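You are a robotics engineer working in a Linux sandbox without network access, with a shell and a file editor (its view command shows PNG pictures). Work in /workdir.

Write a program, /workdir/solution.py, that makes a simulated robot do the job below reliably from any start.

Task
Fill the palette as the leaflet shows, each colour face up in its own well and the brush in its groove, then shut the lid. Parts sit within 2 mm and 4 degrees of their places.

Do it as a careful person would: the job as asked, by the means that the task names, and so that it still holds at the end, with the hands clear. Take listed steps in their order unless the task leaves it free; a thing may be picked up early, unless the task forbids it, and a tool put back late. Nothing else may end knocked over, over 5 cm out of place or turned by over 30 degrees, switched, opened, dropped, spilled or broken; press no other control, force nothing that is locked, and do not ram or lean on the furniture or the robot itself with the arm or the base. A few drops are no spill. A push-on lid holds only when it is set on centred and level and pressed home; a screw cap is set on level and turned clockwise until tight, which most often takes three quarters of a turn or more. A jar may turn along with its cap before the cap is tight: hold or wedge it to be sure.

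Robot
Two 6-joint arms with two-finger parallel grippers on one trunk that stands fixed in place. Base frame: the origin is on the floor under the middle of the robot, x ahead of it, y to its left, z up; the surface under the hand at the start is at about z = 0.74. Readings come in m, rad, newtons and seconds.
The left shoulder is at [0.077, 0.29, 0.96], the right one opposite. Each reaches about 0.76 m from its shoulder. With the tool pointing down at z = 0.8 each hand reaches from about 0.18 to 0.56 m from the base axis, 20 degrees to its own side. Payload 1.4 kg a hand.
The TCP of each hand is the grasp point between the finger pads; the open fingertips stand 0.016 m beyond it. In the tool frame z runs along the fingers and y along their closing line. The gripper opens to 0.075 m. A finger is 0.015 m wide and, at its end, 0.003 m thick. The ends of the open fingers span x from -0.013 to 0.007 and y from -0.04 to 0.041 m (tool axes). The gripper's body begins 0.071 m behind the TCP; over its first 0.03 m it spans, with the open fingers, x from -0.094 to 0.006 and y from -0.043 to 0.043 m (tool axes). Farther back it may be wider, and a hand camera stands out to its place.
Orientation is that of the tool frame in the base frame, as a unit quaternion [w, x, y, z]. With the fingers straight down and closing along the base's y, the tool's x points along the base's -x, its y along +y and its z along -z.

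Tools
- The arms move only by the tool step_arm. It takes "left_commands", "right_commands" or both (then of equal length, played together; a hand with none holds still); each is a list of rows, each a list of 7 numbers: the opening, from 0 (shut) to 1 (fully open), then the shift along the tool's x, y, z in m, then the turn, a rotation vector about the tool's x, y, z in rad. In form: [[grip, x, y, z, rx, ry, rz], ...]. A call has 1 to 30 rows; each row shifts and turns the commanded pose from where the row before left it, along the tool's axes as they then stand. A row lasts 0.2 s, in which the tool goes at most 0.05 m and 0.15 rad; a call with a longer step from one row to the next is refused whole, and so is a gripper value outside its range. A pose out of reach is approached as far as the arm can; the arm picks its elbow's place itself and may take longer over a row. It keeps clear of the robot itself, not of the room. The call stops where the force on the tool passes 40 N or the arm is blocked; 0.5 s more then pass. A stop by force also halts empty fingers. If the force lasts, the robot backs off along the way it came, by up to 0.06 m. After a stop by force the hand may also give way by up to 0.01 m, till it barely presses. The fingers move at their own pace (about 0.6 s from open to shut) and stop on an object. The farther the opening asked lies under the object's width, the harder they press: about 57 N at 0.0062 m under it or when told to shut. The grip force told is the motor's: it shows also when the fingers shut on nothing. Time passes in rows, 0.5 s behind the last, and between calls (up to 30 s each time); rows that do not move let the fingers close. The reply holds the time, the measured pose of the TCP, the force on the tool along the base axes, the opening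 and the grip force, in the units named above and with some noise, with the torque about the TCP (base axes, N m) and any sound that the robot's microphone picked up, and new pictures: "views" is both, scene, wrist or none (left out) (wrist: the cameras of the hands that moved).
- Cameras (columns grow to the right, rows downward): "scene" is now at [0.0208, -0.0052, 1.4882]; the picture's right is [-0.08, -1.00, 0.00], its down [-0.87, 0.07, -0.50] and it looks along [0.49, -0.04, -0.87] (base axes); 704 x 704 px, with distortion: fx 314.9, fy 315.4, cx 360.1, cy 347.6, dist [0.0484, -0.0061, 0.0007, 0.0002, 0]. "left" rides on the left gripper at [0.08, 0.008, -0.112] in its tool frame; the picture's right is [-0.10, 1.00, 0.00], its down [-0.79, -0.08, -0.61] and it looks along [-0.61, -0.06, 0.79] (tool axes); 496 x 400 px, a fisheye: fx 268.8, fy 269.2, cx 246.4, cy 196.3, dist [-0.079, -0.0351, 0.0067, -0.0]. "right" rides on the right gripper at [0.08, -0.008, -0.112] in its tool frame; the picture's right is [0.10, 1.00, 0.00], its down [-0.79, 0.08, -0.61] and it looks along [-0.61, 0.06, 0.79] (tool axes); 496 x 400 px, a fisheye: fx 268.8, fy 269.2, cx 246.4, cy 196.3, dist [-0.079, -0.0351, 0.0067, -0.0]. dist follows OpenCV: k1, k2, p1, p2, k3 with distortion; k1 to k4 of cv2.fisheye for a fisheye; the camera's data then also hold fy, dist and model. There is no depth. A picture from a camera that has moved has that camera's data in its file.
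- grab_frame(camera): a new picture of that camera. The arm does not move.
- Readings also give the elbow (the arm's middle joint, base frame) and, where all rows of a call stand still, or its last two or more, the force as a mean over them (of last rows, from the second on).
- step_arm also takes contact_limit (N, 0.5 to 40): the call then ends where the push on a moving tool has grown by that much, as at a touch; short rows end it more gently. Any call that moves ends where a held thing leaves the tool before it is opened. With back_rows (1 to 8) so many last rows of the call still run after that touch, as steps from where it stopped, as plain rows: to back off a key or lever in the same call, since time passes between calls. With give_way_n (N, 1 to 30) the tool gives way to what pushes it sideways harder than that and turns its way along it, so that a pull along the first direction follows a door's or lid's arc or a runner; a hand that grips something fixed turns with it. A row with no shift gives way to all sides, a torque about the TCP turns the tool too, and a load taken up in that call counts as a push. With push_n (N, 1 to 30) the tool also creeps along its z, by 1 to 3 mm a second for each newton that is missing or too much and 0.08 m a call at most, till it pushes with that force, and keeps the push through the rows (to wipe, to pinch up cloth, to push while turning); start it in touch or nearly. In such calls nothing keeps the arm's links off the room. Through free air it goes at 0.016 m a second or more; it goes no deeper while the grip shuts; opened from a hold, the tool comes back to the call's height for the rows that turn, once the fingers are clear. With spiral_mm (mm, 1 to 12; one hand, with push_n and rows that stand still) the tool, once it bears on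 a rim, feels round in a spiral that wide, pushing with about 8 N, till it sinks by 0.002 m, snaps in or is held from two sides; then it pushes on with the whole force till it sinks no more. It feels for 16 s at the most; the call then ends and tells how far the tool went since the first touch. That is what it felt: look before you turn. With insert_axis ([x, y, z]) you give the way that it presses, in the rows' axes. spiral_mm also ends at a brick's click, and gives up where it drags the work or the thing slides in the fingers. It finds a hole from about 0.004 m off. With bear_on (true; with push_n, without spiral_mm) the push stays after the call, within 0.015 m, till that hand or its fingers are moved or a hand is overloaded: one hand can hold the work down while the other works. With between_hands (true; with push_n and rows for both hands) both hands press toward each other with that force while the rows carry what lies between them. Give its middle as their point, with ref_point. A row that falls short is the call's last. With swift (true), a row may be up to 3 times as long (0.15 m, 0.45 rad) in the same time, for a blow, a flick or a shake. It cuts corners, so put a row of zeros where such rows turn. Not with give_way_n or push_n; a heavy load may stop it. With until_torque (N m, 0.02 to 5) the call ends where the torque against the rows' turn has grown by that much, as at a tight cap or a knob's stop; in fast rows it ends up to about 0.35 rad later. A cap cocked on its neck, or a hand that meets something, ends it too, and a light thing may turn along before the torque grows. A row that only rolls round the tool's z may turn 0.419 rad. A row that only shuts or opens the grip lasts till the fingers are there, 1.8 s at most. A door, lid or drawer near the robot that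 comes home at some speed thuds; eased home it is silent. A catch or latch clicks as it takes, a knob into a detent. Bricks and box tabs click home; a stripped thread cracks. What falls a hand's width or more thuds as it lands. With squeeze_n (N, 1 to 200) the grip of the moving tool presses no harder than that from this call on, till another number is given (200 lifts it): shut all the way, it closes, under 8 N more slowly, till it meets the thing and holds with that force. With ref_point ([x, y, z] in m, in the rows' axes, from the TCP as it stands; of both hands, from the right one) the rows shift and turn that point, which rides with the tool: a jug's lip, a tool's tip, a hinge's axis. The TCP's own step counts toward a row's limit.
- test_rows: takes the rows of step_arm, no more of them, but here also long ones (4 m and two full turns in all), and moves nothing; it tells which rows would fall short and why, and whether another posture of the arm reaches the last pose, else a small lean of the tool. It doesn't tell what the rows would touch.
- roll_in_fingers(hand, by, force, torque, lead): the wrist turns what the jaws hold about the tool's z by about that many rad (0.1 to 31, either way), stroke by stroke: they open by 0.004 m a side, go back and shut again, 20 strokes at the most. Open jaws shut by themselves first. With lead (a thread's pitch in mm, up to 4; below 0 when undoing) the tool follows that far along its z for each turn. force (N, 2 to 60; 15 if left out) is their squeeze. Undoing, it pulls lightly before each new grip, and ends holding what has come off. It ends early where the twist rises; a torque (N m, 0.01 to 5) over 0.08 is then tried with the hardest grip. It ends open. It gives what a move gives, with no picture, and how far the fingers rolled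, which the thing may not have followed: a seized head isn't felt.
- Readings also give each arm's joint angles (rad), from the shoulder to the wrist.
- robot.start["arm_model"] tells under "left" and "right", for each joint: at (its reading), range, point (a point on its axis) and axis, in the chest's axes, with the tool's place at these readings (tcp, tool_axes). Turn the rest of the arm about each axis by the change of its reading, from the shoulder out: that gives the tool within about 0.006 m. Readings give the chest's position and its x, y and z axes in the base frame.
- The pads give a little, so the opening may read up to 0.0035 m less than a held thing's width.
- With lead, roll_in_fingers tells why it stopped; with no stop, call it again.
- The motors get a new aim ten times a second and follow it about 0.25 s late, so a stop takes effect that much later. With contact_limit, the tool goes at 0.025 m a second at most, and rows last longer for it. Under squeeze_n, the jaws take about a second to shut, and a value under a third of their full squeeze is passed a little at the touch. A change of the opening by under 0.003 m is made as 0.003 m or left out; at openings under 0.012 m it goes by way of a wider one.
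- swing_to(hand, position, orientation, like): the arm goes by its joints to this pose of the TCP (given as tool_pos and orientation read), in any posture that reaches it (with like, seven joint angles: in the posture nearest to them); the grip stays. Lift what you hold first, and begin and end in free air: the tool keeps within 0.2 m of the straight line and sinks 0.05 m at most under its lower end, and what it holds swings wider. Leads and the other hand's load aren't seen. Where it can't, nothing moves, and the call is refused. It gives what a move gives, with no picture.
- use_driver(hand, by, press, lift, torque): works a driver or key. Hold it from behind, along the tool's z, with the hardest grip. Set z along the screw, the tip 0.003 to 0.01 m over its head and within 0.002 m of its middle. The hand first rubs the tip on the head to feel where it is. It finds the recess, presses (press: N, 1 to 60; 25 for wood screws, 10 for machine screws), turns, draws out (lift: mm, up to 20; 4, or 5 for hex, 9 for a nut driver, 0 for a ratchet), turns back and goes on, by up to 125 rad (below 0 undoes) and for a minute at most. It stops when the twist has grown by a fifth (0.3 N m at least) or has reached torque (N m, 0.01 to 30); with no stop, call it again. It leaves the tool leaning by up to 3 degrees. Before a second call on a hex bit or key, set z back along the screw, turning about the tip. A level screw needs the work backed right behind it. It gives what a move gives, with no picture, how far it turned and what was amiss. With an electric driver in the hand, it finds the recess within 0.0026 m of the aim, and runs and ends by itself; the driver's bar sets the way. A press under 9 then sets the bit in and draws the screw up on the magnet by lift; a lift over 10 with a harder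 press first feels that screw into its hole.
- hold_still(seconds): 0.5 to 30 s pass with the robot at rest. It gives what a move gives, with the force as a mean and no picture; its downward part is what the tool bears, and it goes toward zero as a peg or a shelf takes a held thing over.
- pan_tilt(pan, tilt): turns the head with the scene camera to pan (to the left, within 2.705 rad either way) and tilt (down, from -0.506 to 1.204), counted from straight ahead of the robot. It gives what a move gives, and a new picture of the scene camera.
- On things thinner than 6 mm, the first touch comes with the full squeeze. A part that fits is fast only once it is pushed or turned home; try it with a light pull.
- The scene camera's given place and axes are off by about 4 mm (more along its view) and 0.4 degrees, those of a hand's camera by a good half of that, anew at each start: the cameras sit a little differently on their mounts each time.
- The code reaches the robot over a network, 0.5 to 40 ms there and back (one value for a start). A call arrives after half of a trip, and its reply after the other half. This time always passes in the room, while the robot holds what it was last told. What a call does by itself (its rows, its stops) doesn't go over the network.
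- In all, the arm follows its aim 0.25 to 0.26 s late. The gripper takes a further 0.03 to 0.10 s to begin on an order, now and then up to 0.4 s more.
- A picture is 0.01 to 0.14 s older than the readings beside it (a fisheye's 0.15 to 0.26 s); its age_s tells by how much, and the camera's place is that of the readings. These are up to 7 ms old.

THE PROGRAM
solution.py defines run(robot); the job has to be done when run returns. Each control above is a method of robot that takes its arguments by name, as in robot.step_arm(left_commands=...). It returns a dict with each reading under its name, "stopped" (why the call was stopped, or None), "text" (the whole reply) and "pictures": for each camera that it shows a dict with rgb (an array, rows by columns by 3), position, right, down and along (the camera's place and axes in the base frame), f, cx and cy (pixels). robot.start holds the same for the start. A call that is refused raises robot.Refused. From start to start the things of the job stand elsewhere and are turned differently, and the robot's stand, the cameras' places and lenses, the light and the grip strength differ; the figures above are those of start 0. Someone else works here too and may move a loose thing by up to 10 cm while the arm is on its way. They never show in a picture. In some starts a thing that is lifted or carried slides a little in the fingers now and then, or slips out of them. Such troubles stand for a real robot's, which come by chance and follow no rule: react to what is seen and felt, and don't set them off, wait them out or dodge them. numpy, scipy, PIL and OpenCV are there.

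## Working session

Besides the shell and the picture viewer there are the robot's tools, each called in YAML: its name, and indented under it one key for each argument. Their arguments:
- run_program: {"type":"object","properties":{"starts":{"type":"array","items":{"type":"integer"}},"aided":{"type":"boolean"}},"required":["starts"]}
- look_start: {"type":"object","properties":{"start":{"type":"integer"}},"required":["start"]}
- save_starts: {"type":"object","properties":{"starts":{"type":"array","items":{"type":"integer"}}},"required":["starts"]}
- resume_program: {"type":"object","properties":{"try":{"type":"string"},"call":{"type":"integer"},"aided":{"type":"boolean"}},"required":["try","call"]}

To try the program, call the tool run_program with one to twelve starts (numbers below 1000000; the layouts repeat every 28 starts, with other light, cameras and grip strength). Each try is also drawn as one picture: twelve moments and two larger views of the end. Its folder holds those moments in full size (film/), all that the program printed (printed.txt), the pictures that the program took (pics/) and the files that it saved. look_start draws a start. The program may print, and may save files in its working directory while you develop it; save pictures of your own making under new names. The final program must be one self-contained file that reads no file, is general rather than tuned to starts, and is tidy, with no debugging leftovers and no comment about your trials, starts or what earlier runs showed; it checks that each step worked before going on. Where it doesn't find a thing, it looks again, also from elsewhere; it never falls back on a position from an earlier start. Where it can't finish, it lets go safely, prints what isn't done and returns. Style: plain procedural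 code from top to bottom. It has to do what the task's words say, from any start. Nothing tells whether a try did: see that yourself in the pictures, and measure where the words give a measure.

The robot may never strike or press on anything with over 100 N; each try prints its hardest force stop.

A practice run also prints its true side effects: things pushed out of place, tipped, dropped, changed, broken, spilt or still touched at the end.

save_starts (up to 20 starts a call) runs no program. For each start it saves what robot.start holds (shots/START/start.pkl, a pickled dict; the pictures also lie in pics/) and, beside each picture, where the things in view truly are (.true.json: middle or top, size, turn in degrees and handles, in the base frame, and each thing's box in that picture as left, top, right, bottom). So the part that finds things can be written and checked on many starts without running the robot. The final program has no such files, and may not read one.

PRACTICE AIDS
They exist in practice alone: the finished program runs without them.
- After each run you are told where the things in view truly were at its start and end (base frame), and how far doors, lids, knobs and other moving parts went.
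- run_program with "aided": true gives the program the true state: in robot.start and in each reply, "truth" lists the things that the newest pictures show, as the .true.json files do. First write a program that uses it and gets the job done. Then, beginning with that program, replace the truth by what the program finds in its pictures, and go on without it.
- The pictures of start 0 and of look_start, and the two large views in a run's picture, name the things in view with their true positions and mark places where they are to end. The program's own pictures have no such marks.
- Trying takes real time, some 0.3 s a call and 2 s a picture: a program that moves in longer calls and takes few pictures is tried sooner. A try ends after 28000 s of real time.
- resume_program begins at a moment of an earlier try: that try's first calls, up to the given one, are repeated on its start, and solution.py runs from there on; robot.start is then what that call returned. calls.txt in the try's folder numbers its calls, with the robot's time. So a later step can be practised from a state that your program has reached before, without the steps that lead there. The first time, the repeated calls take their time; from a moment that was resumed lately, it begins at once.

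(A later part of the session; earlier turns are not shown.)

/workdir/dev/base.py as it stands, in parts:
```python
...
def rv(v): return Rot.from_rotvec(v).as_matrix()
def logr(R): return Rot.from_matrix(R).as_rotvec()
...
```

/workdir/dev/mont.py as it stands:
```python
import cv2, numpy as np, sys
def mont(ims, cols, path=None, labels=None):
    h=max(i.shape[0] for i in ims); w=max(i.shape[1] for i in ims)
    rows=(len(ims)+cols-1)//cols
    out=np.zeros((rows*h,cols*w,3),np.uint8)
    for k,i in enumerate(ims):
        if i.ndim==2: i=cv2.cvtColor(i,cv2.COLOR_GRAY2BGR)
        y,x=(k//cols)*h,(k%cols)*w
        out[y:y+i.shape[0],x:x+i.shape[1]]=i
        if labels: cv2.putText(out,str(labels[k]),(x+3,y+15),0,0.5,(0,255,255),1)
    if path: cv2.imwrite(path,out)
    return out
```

View /workdir/view/a.png

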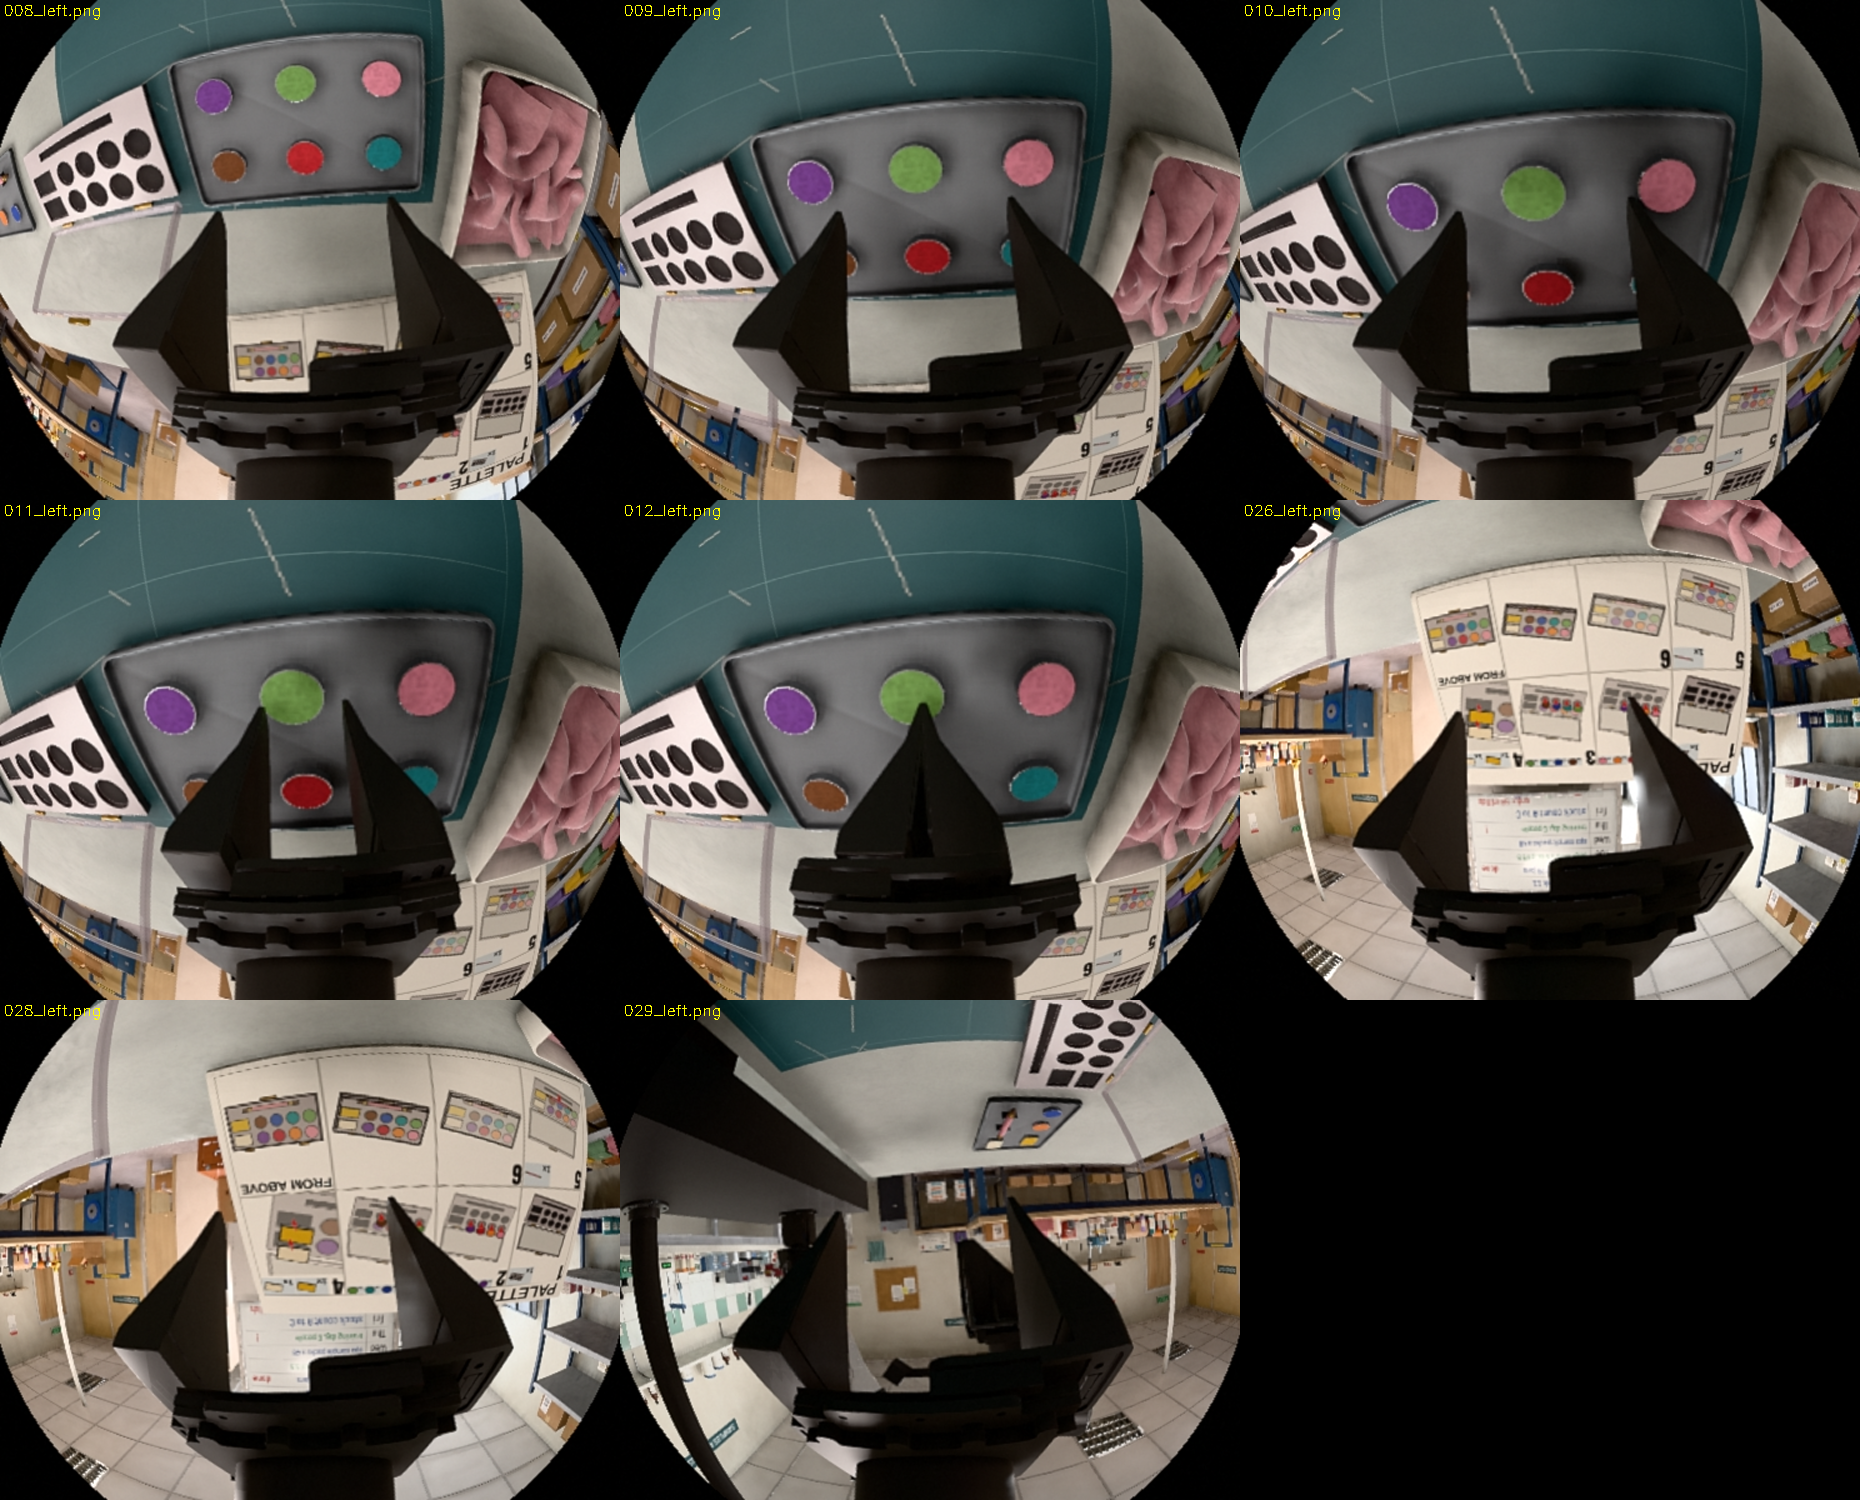

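View /workdir/view/b.png

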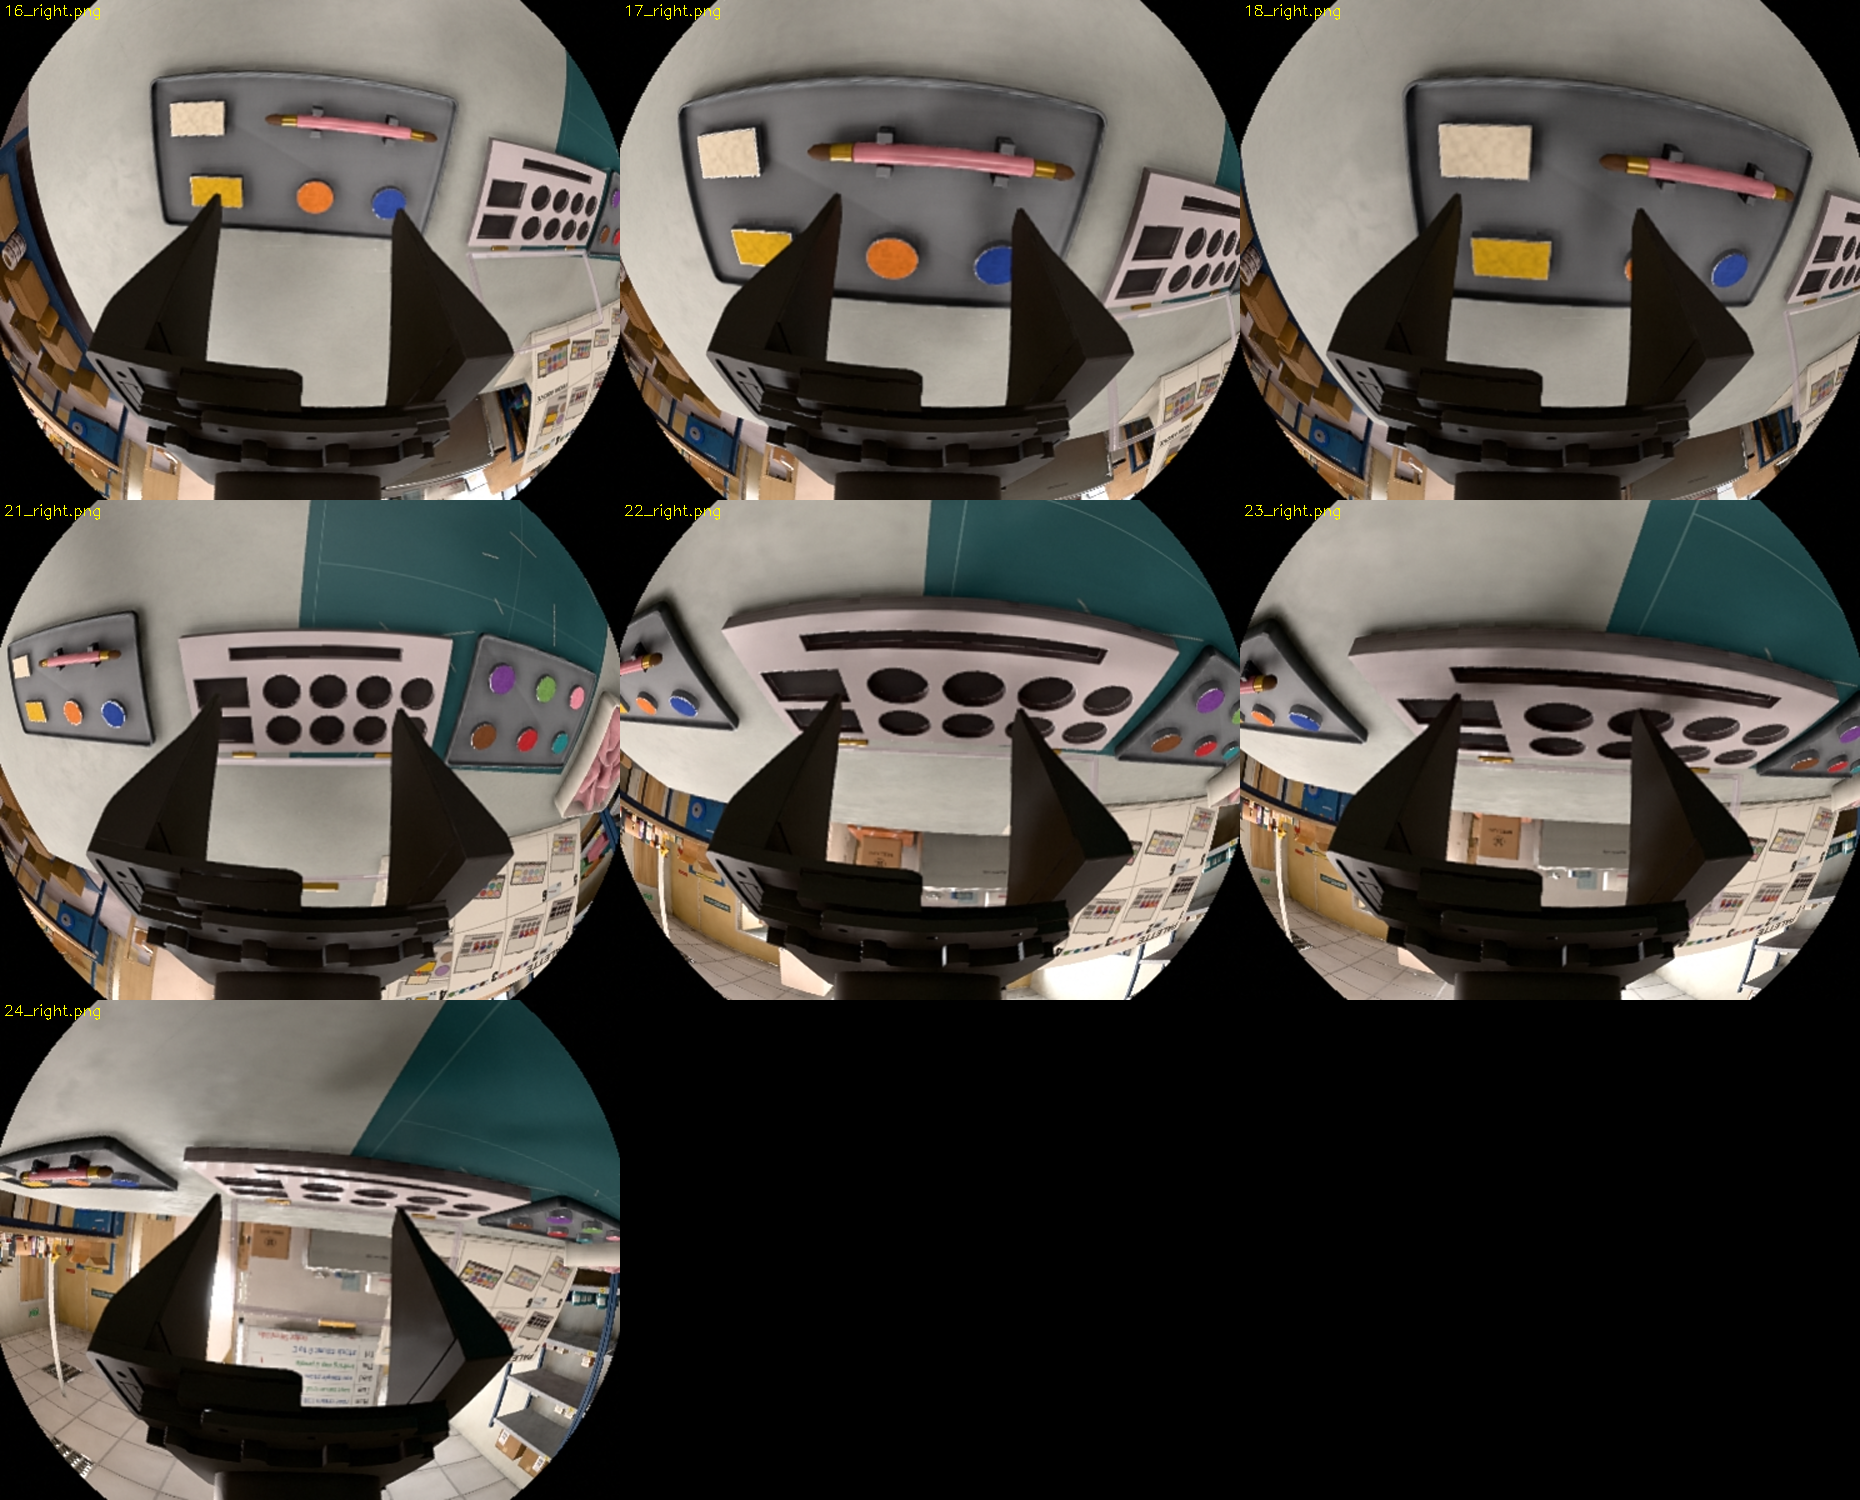

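```bash
cd /workdir; python3 - <<'E'
import sys,glob; sys.path.insert(0,'dev')
from mont import *
P='runs/004_start1/pics/'
def crop(f,b,k,rot=False):
    im=cv2.imread(P+f)[b[1]:b[3],b[0]:b[2]]
    if rot: im=im[::-1,::-1]
    return cv2.resize(im,None,fx=k,fy=k,interpolation=cv2.INTER_LANCZOS4)
mont([crop('028_left.png',(160,30,480,250),2.8,1),crop('022_right.png',(80,70,380,220),3),crop('017_right.png',(50,80,380,240),2.7),crop('029_scene.png',(180,200,480,420),3)],2,'view/a.png')
E
```

```text
(no output)
```

View /workdir/view/a.png

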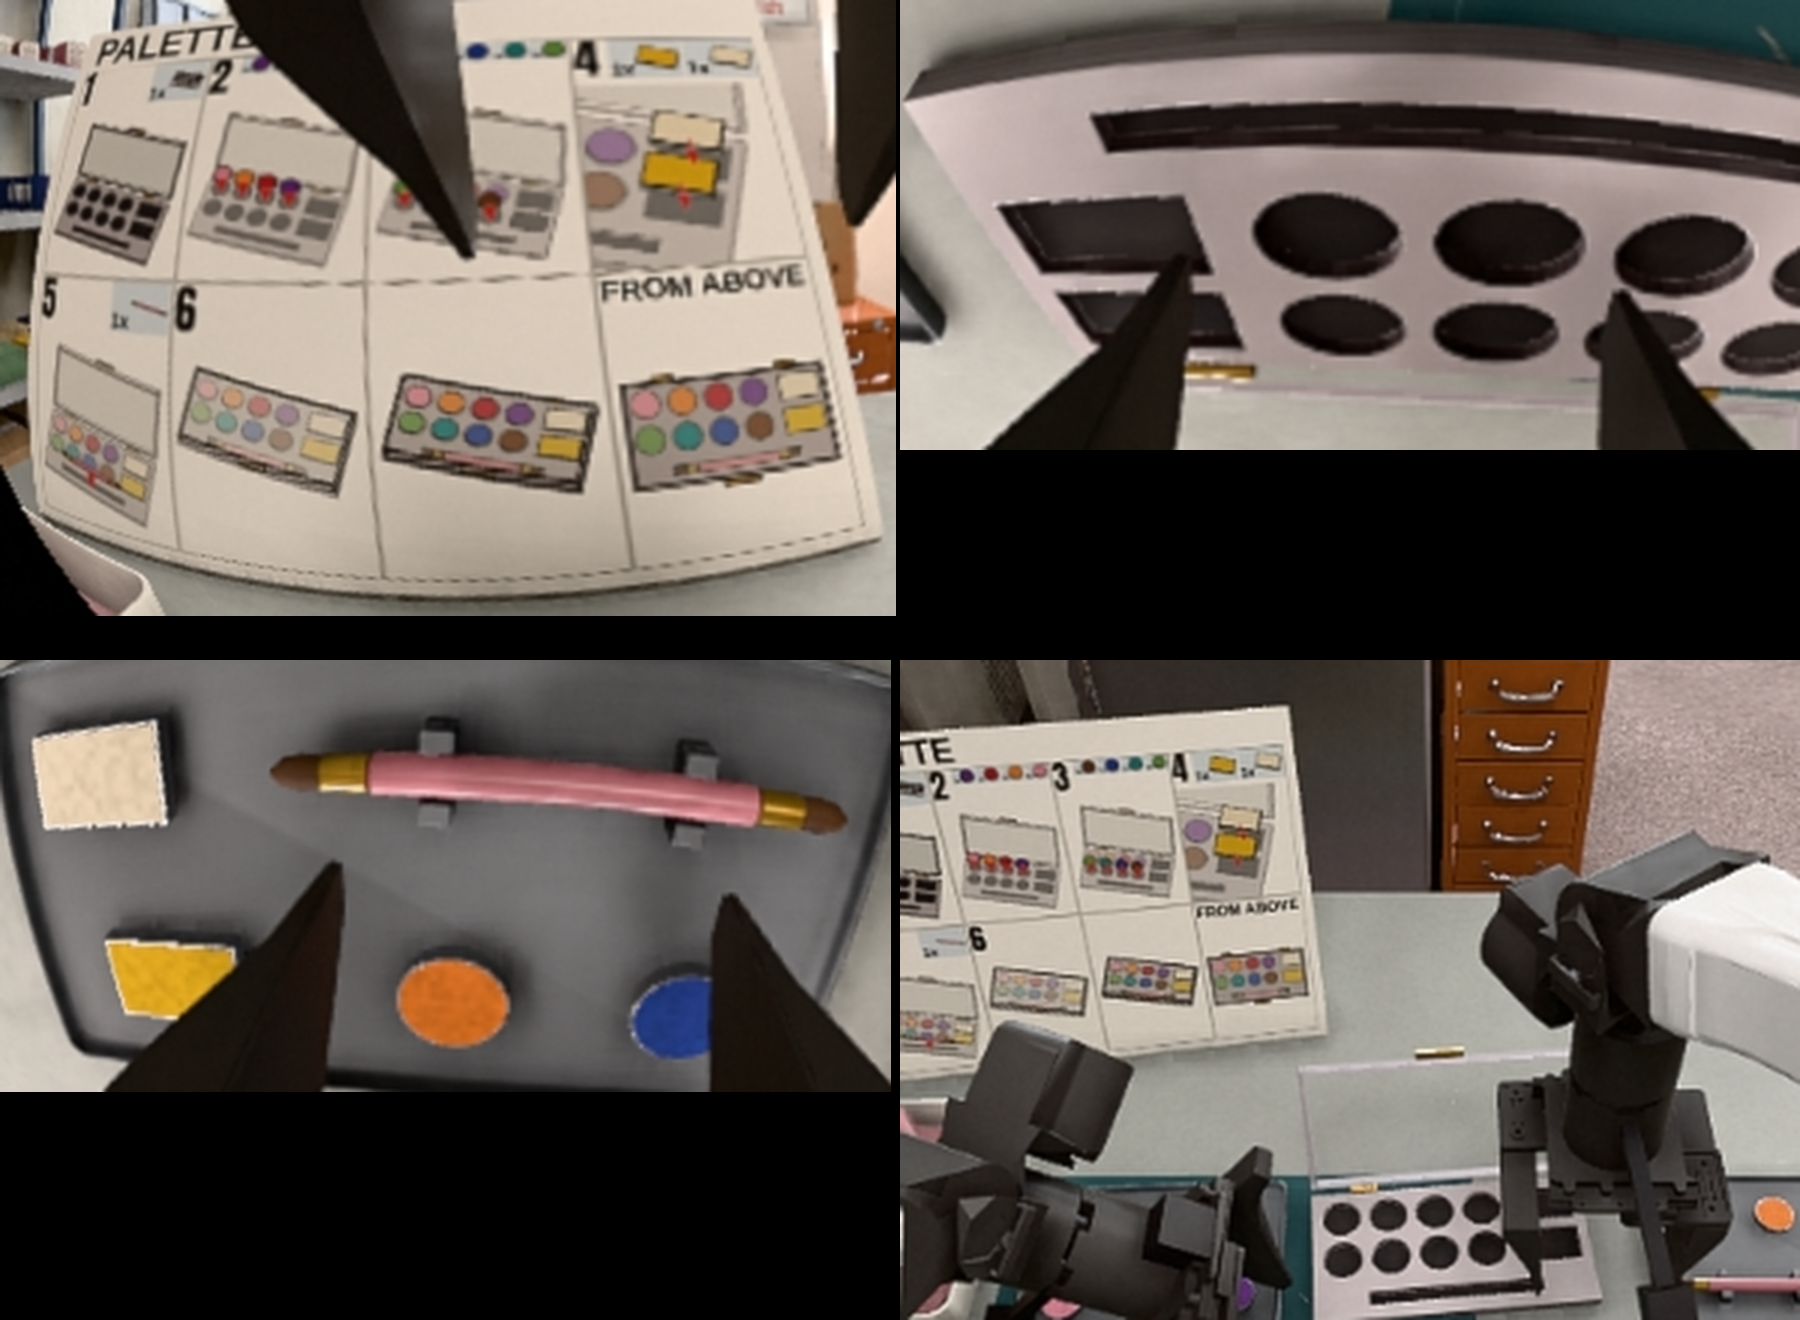

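View /workdir/runs/004_start1/film.png

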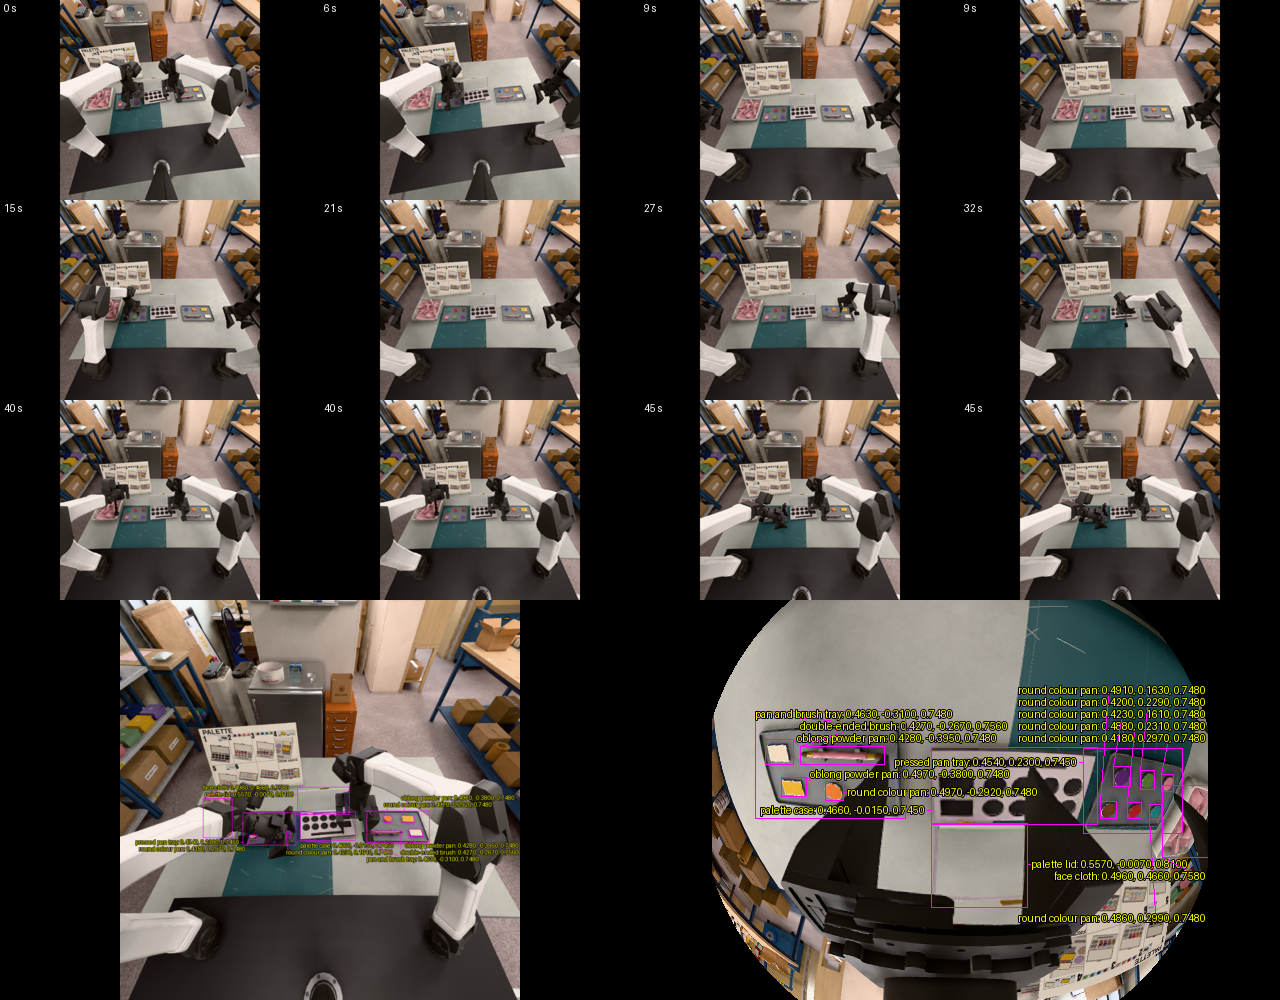

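```bash
cd /workdir; cat > dev/cam.py <<'E'
import numpy as np, cv2, json
from base import *
def project_c(pic,Q):
    Q=np.atleast_2d(Q); k=pic['dist']; fy=pic.get('fy',pic['f'])
    if pic.get('model')=='fisheye':
        r=np.hypot(Q[:,0],Q[:,1])+1e-12; t=np.arctan2(r,Q[:,2]); t2=t*t
        s=t*(1+t2*(k[0]+t2*(k[1]+t2*(k[2]+t2*k[3]))))/r
        x,y=Q[:,0]*s,Q[:,1]*s
    else:
        a,b=Q[:,0]/Q[:,2],Q[:,1]/Q[:,2]; r2=a*a+b*b
        s=1+r2*(k[0]+r2*(k[1]+r2*k[4]))
        x=a*s+2*k[2]*a*b+k[3]*(r2+2*a*a); y=b*s+k[2]*(r2+2*b*b)+2*k[3]*a*b
    return np.stack([pic['f']*x+pic['cx'],fy*y+pic['cy']],1)
def campose(pic):
    R=np.array([pic['right'],pic['down'],pic['along']],float).T
    u,_,v=np.linalg.svd(R)
    return np.array(pic['position'],float),u@v
def project(pic,P,pose=None):
    p,R=pose or campose(pic)
    return project_c(pic,(np.atleast_2d(P)-p)@R)
def rays_c(pic,uv):
    uv=np.atleast_2d(np.array(uv,float)); k=pic['dist']
    x=(uv[:,0]-pic['cx'])/pic['f']; y=(uv[:,1]-pic['cy'])/pic['fy']
    if pic.get('model')=='fisheye':
        d=np.hypot(x,y)+1e-12; t=d.copy()
        for _ in range(20):
            t2=t*t; t=d/(1+t2*(k[0]+t2*(k[1]+t2*(k[2]+t2*k[3]))))
        return np.stack([x/d*np.sin(t),y/d*np.sin(t),np.cos(t)],1)
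    K=np.array([[pic['f'],0,pic['cx']],[0,pic['fy'],pic['cy']],[0,0,1]])
    n=cv2.undistortPoints(uv[:,None],K,np.array(k,float))[:,0]
    v=np.c_[n,np.ones(len(n))]; return v/np.linalg.norm(v,axis=1)[:,None]
def onplane(pic,uv,z,pose=None):
    p,R=pose or campose(pic); d=rays_c(pic,uv)@R.T
    return p+d*((z-p[2])/d[:,2])[:,None]
def load(path):
    pic=json.load(open(path[:-4]+'.json')); pic['rgb']=cv2.imread(path)[:,:,::-1].copy(); return pic
def rectify(pic,origin,yaw,xr,yr,res,pose=None):
    xs=np.arange(xr[0],xr[1],res); ys=np.arange(yr[1],yr[0],-res)
    X,Y=np.meshgrid(xs,ys); P=np.c_[X.ravel(),Y.ravel(),0*X.ravel()]@rv([0,0,yaw]).T+origin
    uv=project(pic,P,pose).reshape(*X.shape,2).astype(np.float32)
    return cv2.remap(pic['rgb'],uv[...,0],uv[...,1],cv2.INTER_CUBIC)
E
python3 - <<'E'
import sys,glob; sys.path.insert(0,'dev')
from mont import *; from cam import *
P='runs/004_start1/pics/'
ims=[]
for f in ['021_right','022_right','008_left','007_scene']:
    pic=load(P+f+'.png')
    im=rectify(pic,[0.466,-0.015,0.751],np.radians(-85),(-.15,.15),(-.09,.09),0.00033333)[:,:,::-1].copy()
    for x in range(-15,16): cv2.line(im,(450+x*30,0),(450+x*30,8 if x%5 else 20),(0,0,255))
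    for x in range(-9,10): cv2.line(im,(0,270+x*30),(8 if x%5 else 20,270+x*30),(0,0,255))
    cv2.rectangle(im,(450-348,270-180),(450+348,270+180),(0,255,0))
    ims.append(im)
mont(ims,2,'view/a.png')
E
```

```text
(no output)
```

View /workdir/view/a.png

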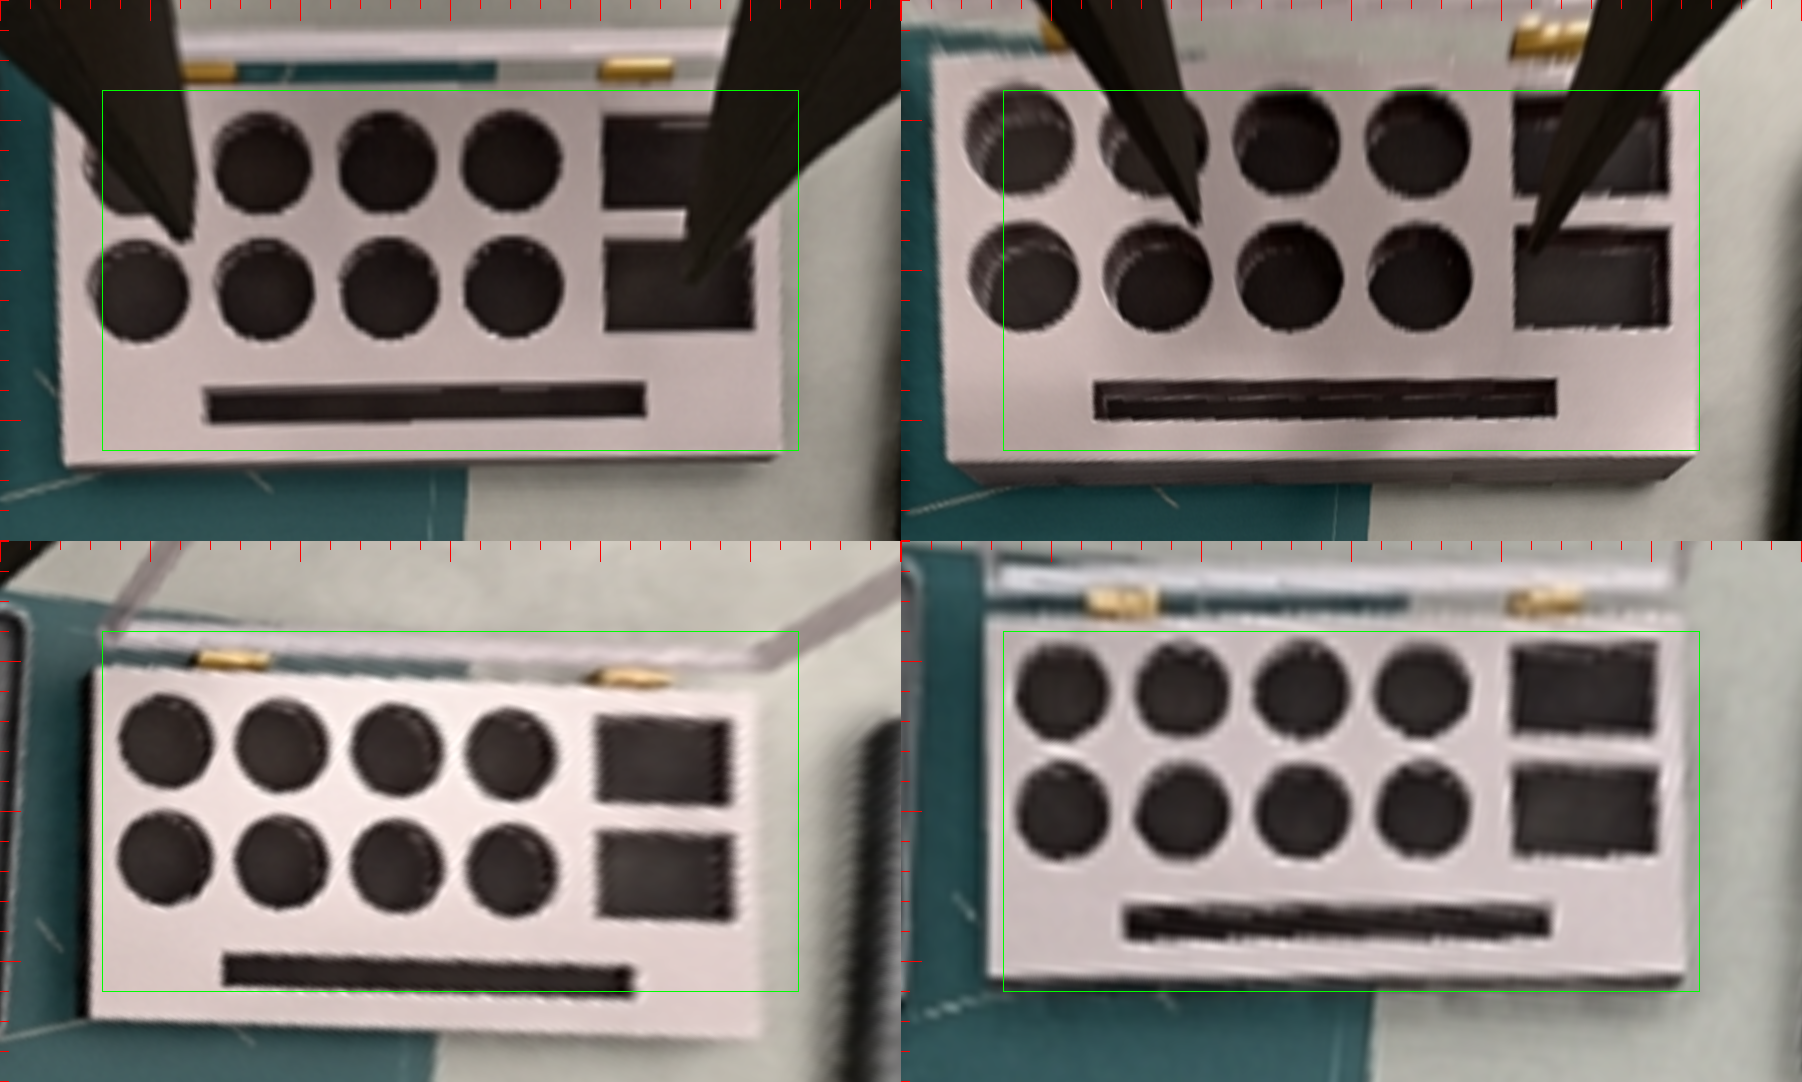

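```bash
cd /workdir; cat > dev/fit0.py <<'E'
from cam import *
from scipy.ndimage import map_coordinates, gaussian_filter
from scipy.optimize import least_squares
def circle(cx,cy,r,n=24):
    a=np.arange(n)*2*np.pi/n; N=np.c_[np.cos(a),np.sin(a),0*a]
    return N*r+[cx,cy,0],N
def rect(cx,cy,w,h,step=0.004):
    P=[];N=[]
    for s in(-1,1):
        for t in np.linspace(-w/2+.002,w/2-.002,max(2,int(w/step))): P.append([cx+t,cy+s*h/2,0]);N.append([0,s,0])
        for t in np.linspace(-h/2+.002,h/2-.002,max(2,int(h/step))): P.append([cx+s*w/2,cy+t,0]);N.append([s,0,0])
    return np.array(P),np.array(N,float)
def edges(pic,img,P,N,pose,reach):
    uv=project(pic,P,pose); T=np.cross([0,0,1],N)
    t=project(pic,P+T*1e-4,pose)-uv; n=np.c_[t[:,1],-t[:,0]]; n/=np.linalg.norm(n,axis=1)[:,None]
    n*=np.sign(((project(pic,P+N*1e-4,pose)-uv)*n).sum(1))[:,None]
    s=np.arange(-reach-1,reach+1.01,0.25)
    q=uv[:,None]+s[None,:,None]*n[:,None]
    v=map_coordinates(img,[q[...,1],q[...,0]],order=1,mode='nearest')
    g=v[:,6:]-v[:,:-6]; s=s[3:-3]
    k=np.clip(g.argmax(1),1,len(s)-2); i=np.arange(len(k))
    a,b,c=g[i,k-1],g[i,k],g[i,k+1]
    off=s[k]+0.25*np.clip(0.5*(a-c)/np.minimum(a-2*b+c,-1e-9),-1,1)
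    return uv+off[:,None]*n,n,b
E
cat > dev/g1.py <<'E'
from fit0 import *
P='runs/004_start1/pics/'
names=['x0','y0','y1','r','ox','oy0','oy1','ow','oh','gx','gy','gw','gh']
g0=np.array([-.092,.038,-.002,.016,.082,.038,-.002,.049,.031,0,-.04,.142,.012])
def model(g):
    L=[circle(g[0]+.04*i,y,g[3]) for y in(g[1],g[2]) for i in range(4)]
    def rc(cx,cy,w,h,w0,h0):
        p,n=rect(0,0,w0,h0); return p*[w/w0,h/h0,1]+[cx,cy,0],n
    L+=[rc(g[4],g[5],g[7],g[8],.048,.03),rc(g[4],g[6],g[7],g[8],.048,.03),rc(*g[9:13],.14,.012)]
    return np.vstack([l[0] for l in L]),np.vstack([l[1] for l in L])
ims=[]
for f,sh in [('021_right',(-.011,0)),('022_right',(-.012,.002)),('008_left',(-.007,-.014)),('023_right',(-.012,.002)),('007_scene',(-.004,.002))]:
    pic=load(P+f+'.png'); img=gaussian_filter(pic['rgb'].astype(float).mean(2),0.5)
    p,R=campose(pic); W=rv([0,0,np.radians(-85)]); p0=W.T@(p-[0.466,-0.015,0.751])-[*sh,0]; R0=W.T@R
    p,R=p0,R0;g=g0.copy()
    for it,reach in enumerate([10,8,6,4,3,2,2,1.5,1.5]):
        M,N=model(g); q,n,b=edges(pic,img,M,N,(p,R),reach); ok=b>0.4*np.percentile(b,80)
        free=it>4
        def res(x):
            gg=g.copy()
            if free: gg[2:]+=x[6:]*1e-3
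            return ((project(pic,model(gg)[0],(p+x[:3]*1e-3,R@rv(x[3:6]*1e-2)))-q)*n).sum(1)[ok]
        o=least_squares(res,np.zeros(17 if free else 6),loss='cauchy',f_scale=reach/5)
        p=p+o.x[:3]*1e-3; R=R@rv(o.x[3:6]*1e-2)
        if free: g[2:]+=o.x[6:]*1e-3
    print(f,ok.sum(),np.median(abs(o.fun)).round(2),dict(zip(names,(g*1000).round(2).tolist())))
    print('    dp',((p-p0-[*sh,0])*1000).round(1),'dR',np.degrees(logr(R@R0.T)).round(2))
    im=rectify(pic,[0,0,0],0,(-.15,.15),(-.09,.09),1/3000,(p,R))[:,:,::-1].copy()
    cv2.rectangle(im,(450-348,270-180),(450+348,270+180),(0,255,0))
    ims.append((255*(im/255.)**0.6).astype(np.uint8))
from mont import *
mont(ims[:4],2,'view/a.png')
E
PYTHONPATH=dev python3 dev/g1.py
```

```text
Traceback (most recent call last):
  File "/workdir/dev/g1.py", line 1, in <module>
    from fit0 import *
  File "/workdir/dev/fit0.py", line 1, in <module>
    from cam import *
  File "/workdir/dev/cam.py", line 1, in <module>
    import numpy as np, cv2, json
ModuleNotFoundError: No module named 'cv2'
```

View /workdir/view/a.png

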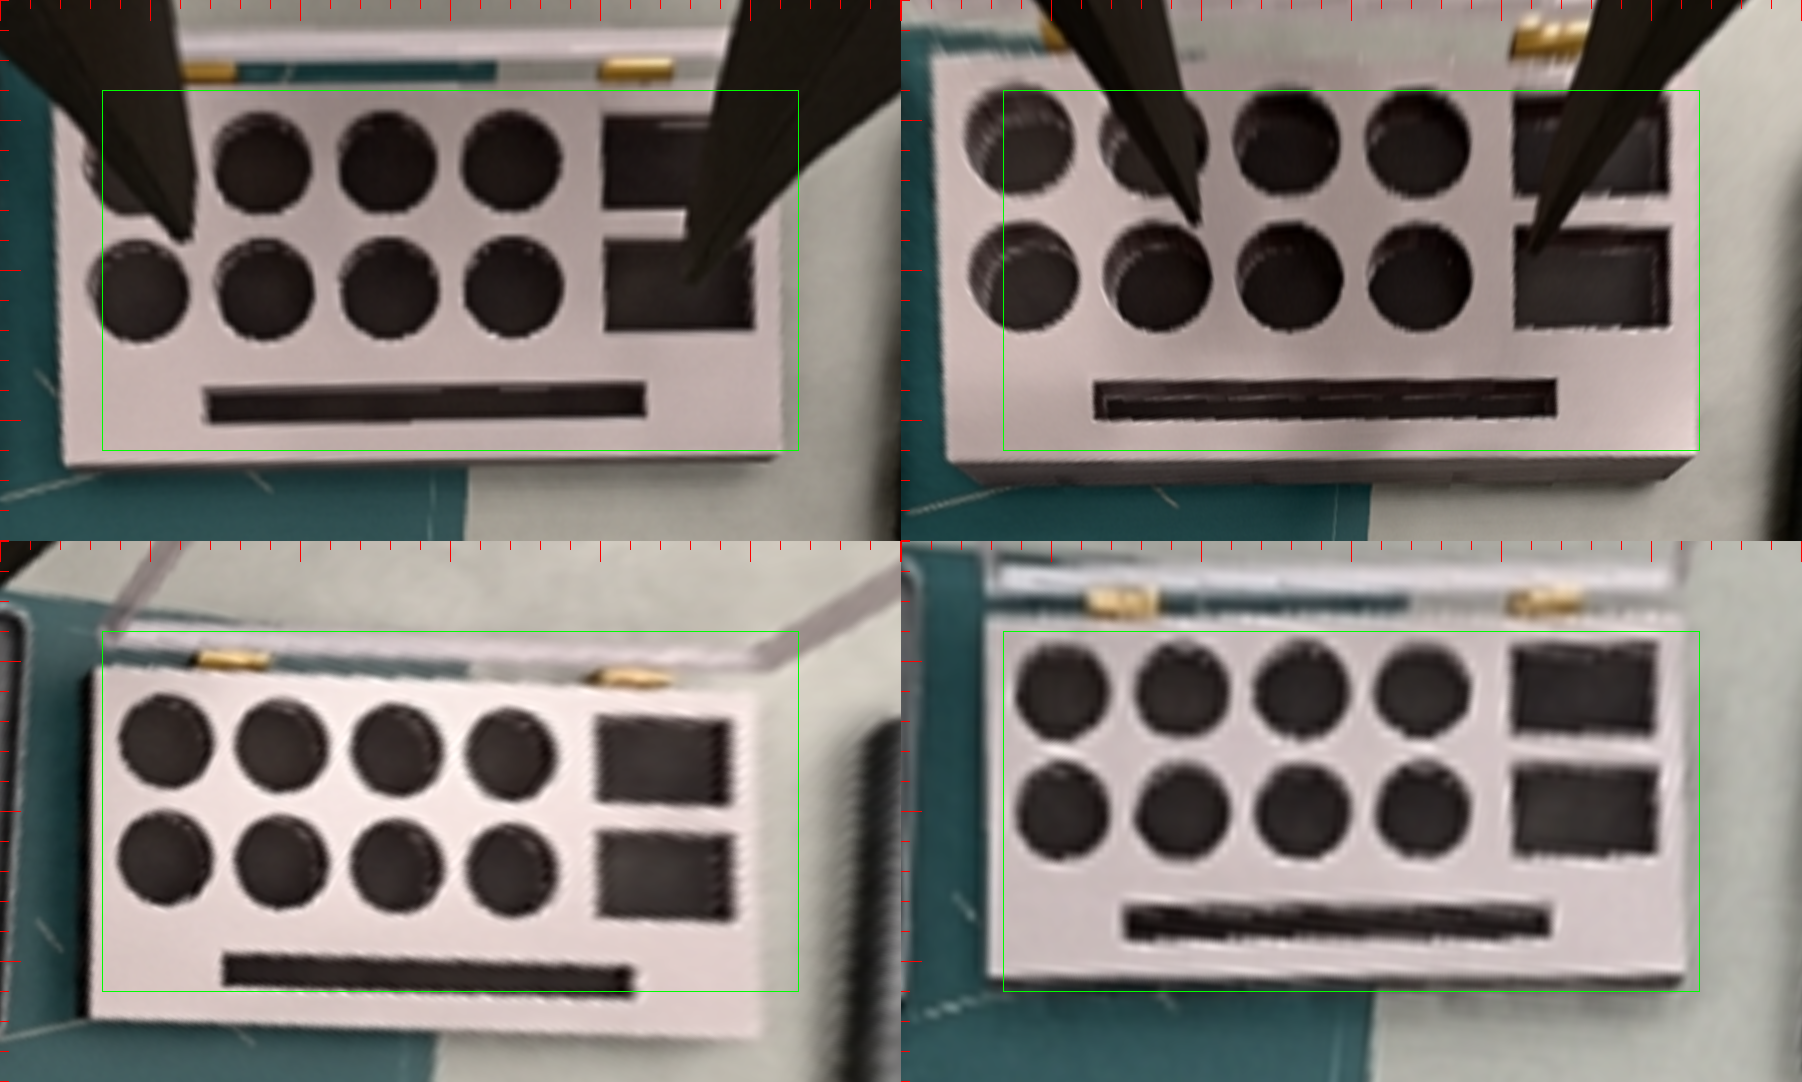

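```bash
cd /workdir; python3 dev/g1.py
```

```text
021_right 313 0.12 {'x0': -92.0, 'y0': 38.0, 'y1': -1.43, 'r': 16.2, 'ox': 81.8, 'oy0': 37.62, 'oy1': -1.37, 'ow': 49.1, 'oh': 29.79, 'gx': -0.93, 'gy': -37.8, 'gw': 142.87, 'gh': 11.75}
    dp [-1.2 17.8 -4.4] dR [-1.94 -1.3  -1.3 ]
022_right 321 0.13 {'x0': -92.0, 'y0': 38.0, 'y1': -2.08, 'r': 16.42, 'ox': 81.8, 'oy0': 37.76, 'oy1': -2.08, 'ow': 48.91, 'oh': 30.8, 'gx': -1.04, 'gy': -39.01, 'gw': 142.71, 'gh': 11.92}
    dp [ 2.9 14.2 -6.2] dR [-0.86 -0.8  -1.1 ]
008_left 344 0.09 {'x0': -92.0, 'y0': 38.0, 'y1': -1.9, 'r': 16.27, 'ox': 81.82, 'oy0': 38.09, 'oy1': -1.86, 'ow': 48.07, 'oh': 30.65, 'gx': -1.17, 'gy': -38.98, 'gw': 142.2, 'gh': 11.36}
    dp [-3.4 -1.5 -2.7] dR [ 1.92 -1.3   1.76]
023_right 297 0.13 {'x0': -92.0, 'y0': 38.0, 'y1': -2.13, 'r': 16.34, 'ox': 81.46, 'oy0': 37.63, 'oy1': -2.33, 'ow': 48.68, 'oh': 30.98, 'gx': -1.16, 'gy': -39.24, 'gw': 142.53, 'gh': 11.94}
    dp [ 0.7 13.5 -5.7] dR [-0.84 -0.63 -0.72]
007_scene 344 0.09 {'x0': -92.0, 'y0': 38.0, 'y1': -1.87, 'r': 15.95, 'ox': 81.97, 'oy0': 38.5, 'oy1': -1.72, 'ow': 48.6, 'oh': 30.57, 'gx': -0.84, 'gy': -38.71, 'gw': 142.7, 'gh': 11.2}
    dp [-3.7  2.3  2.3] dR [-0.31 -0.38 -0.38]
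```

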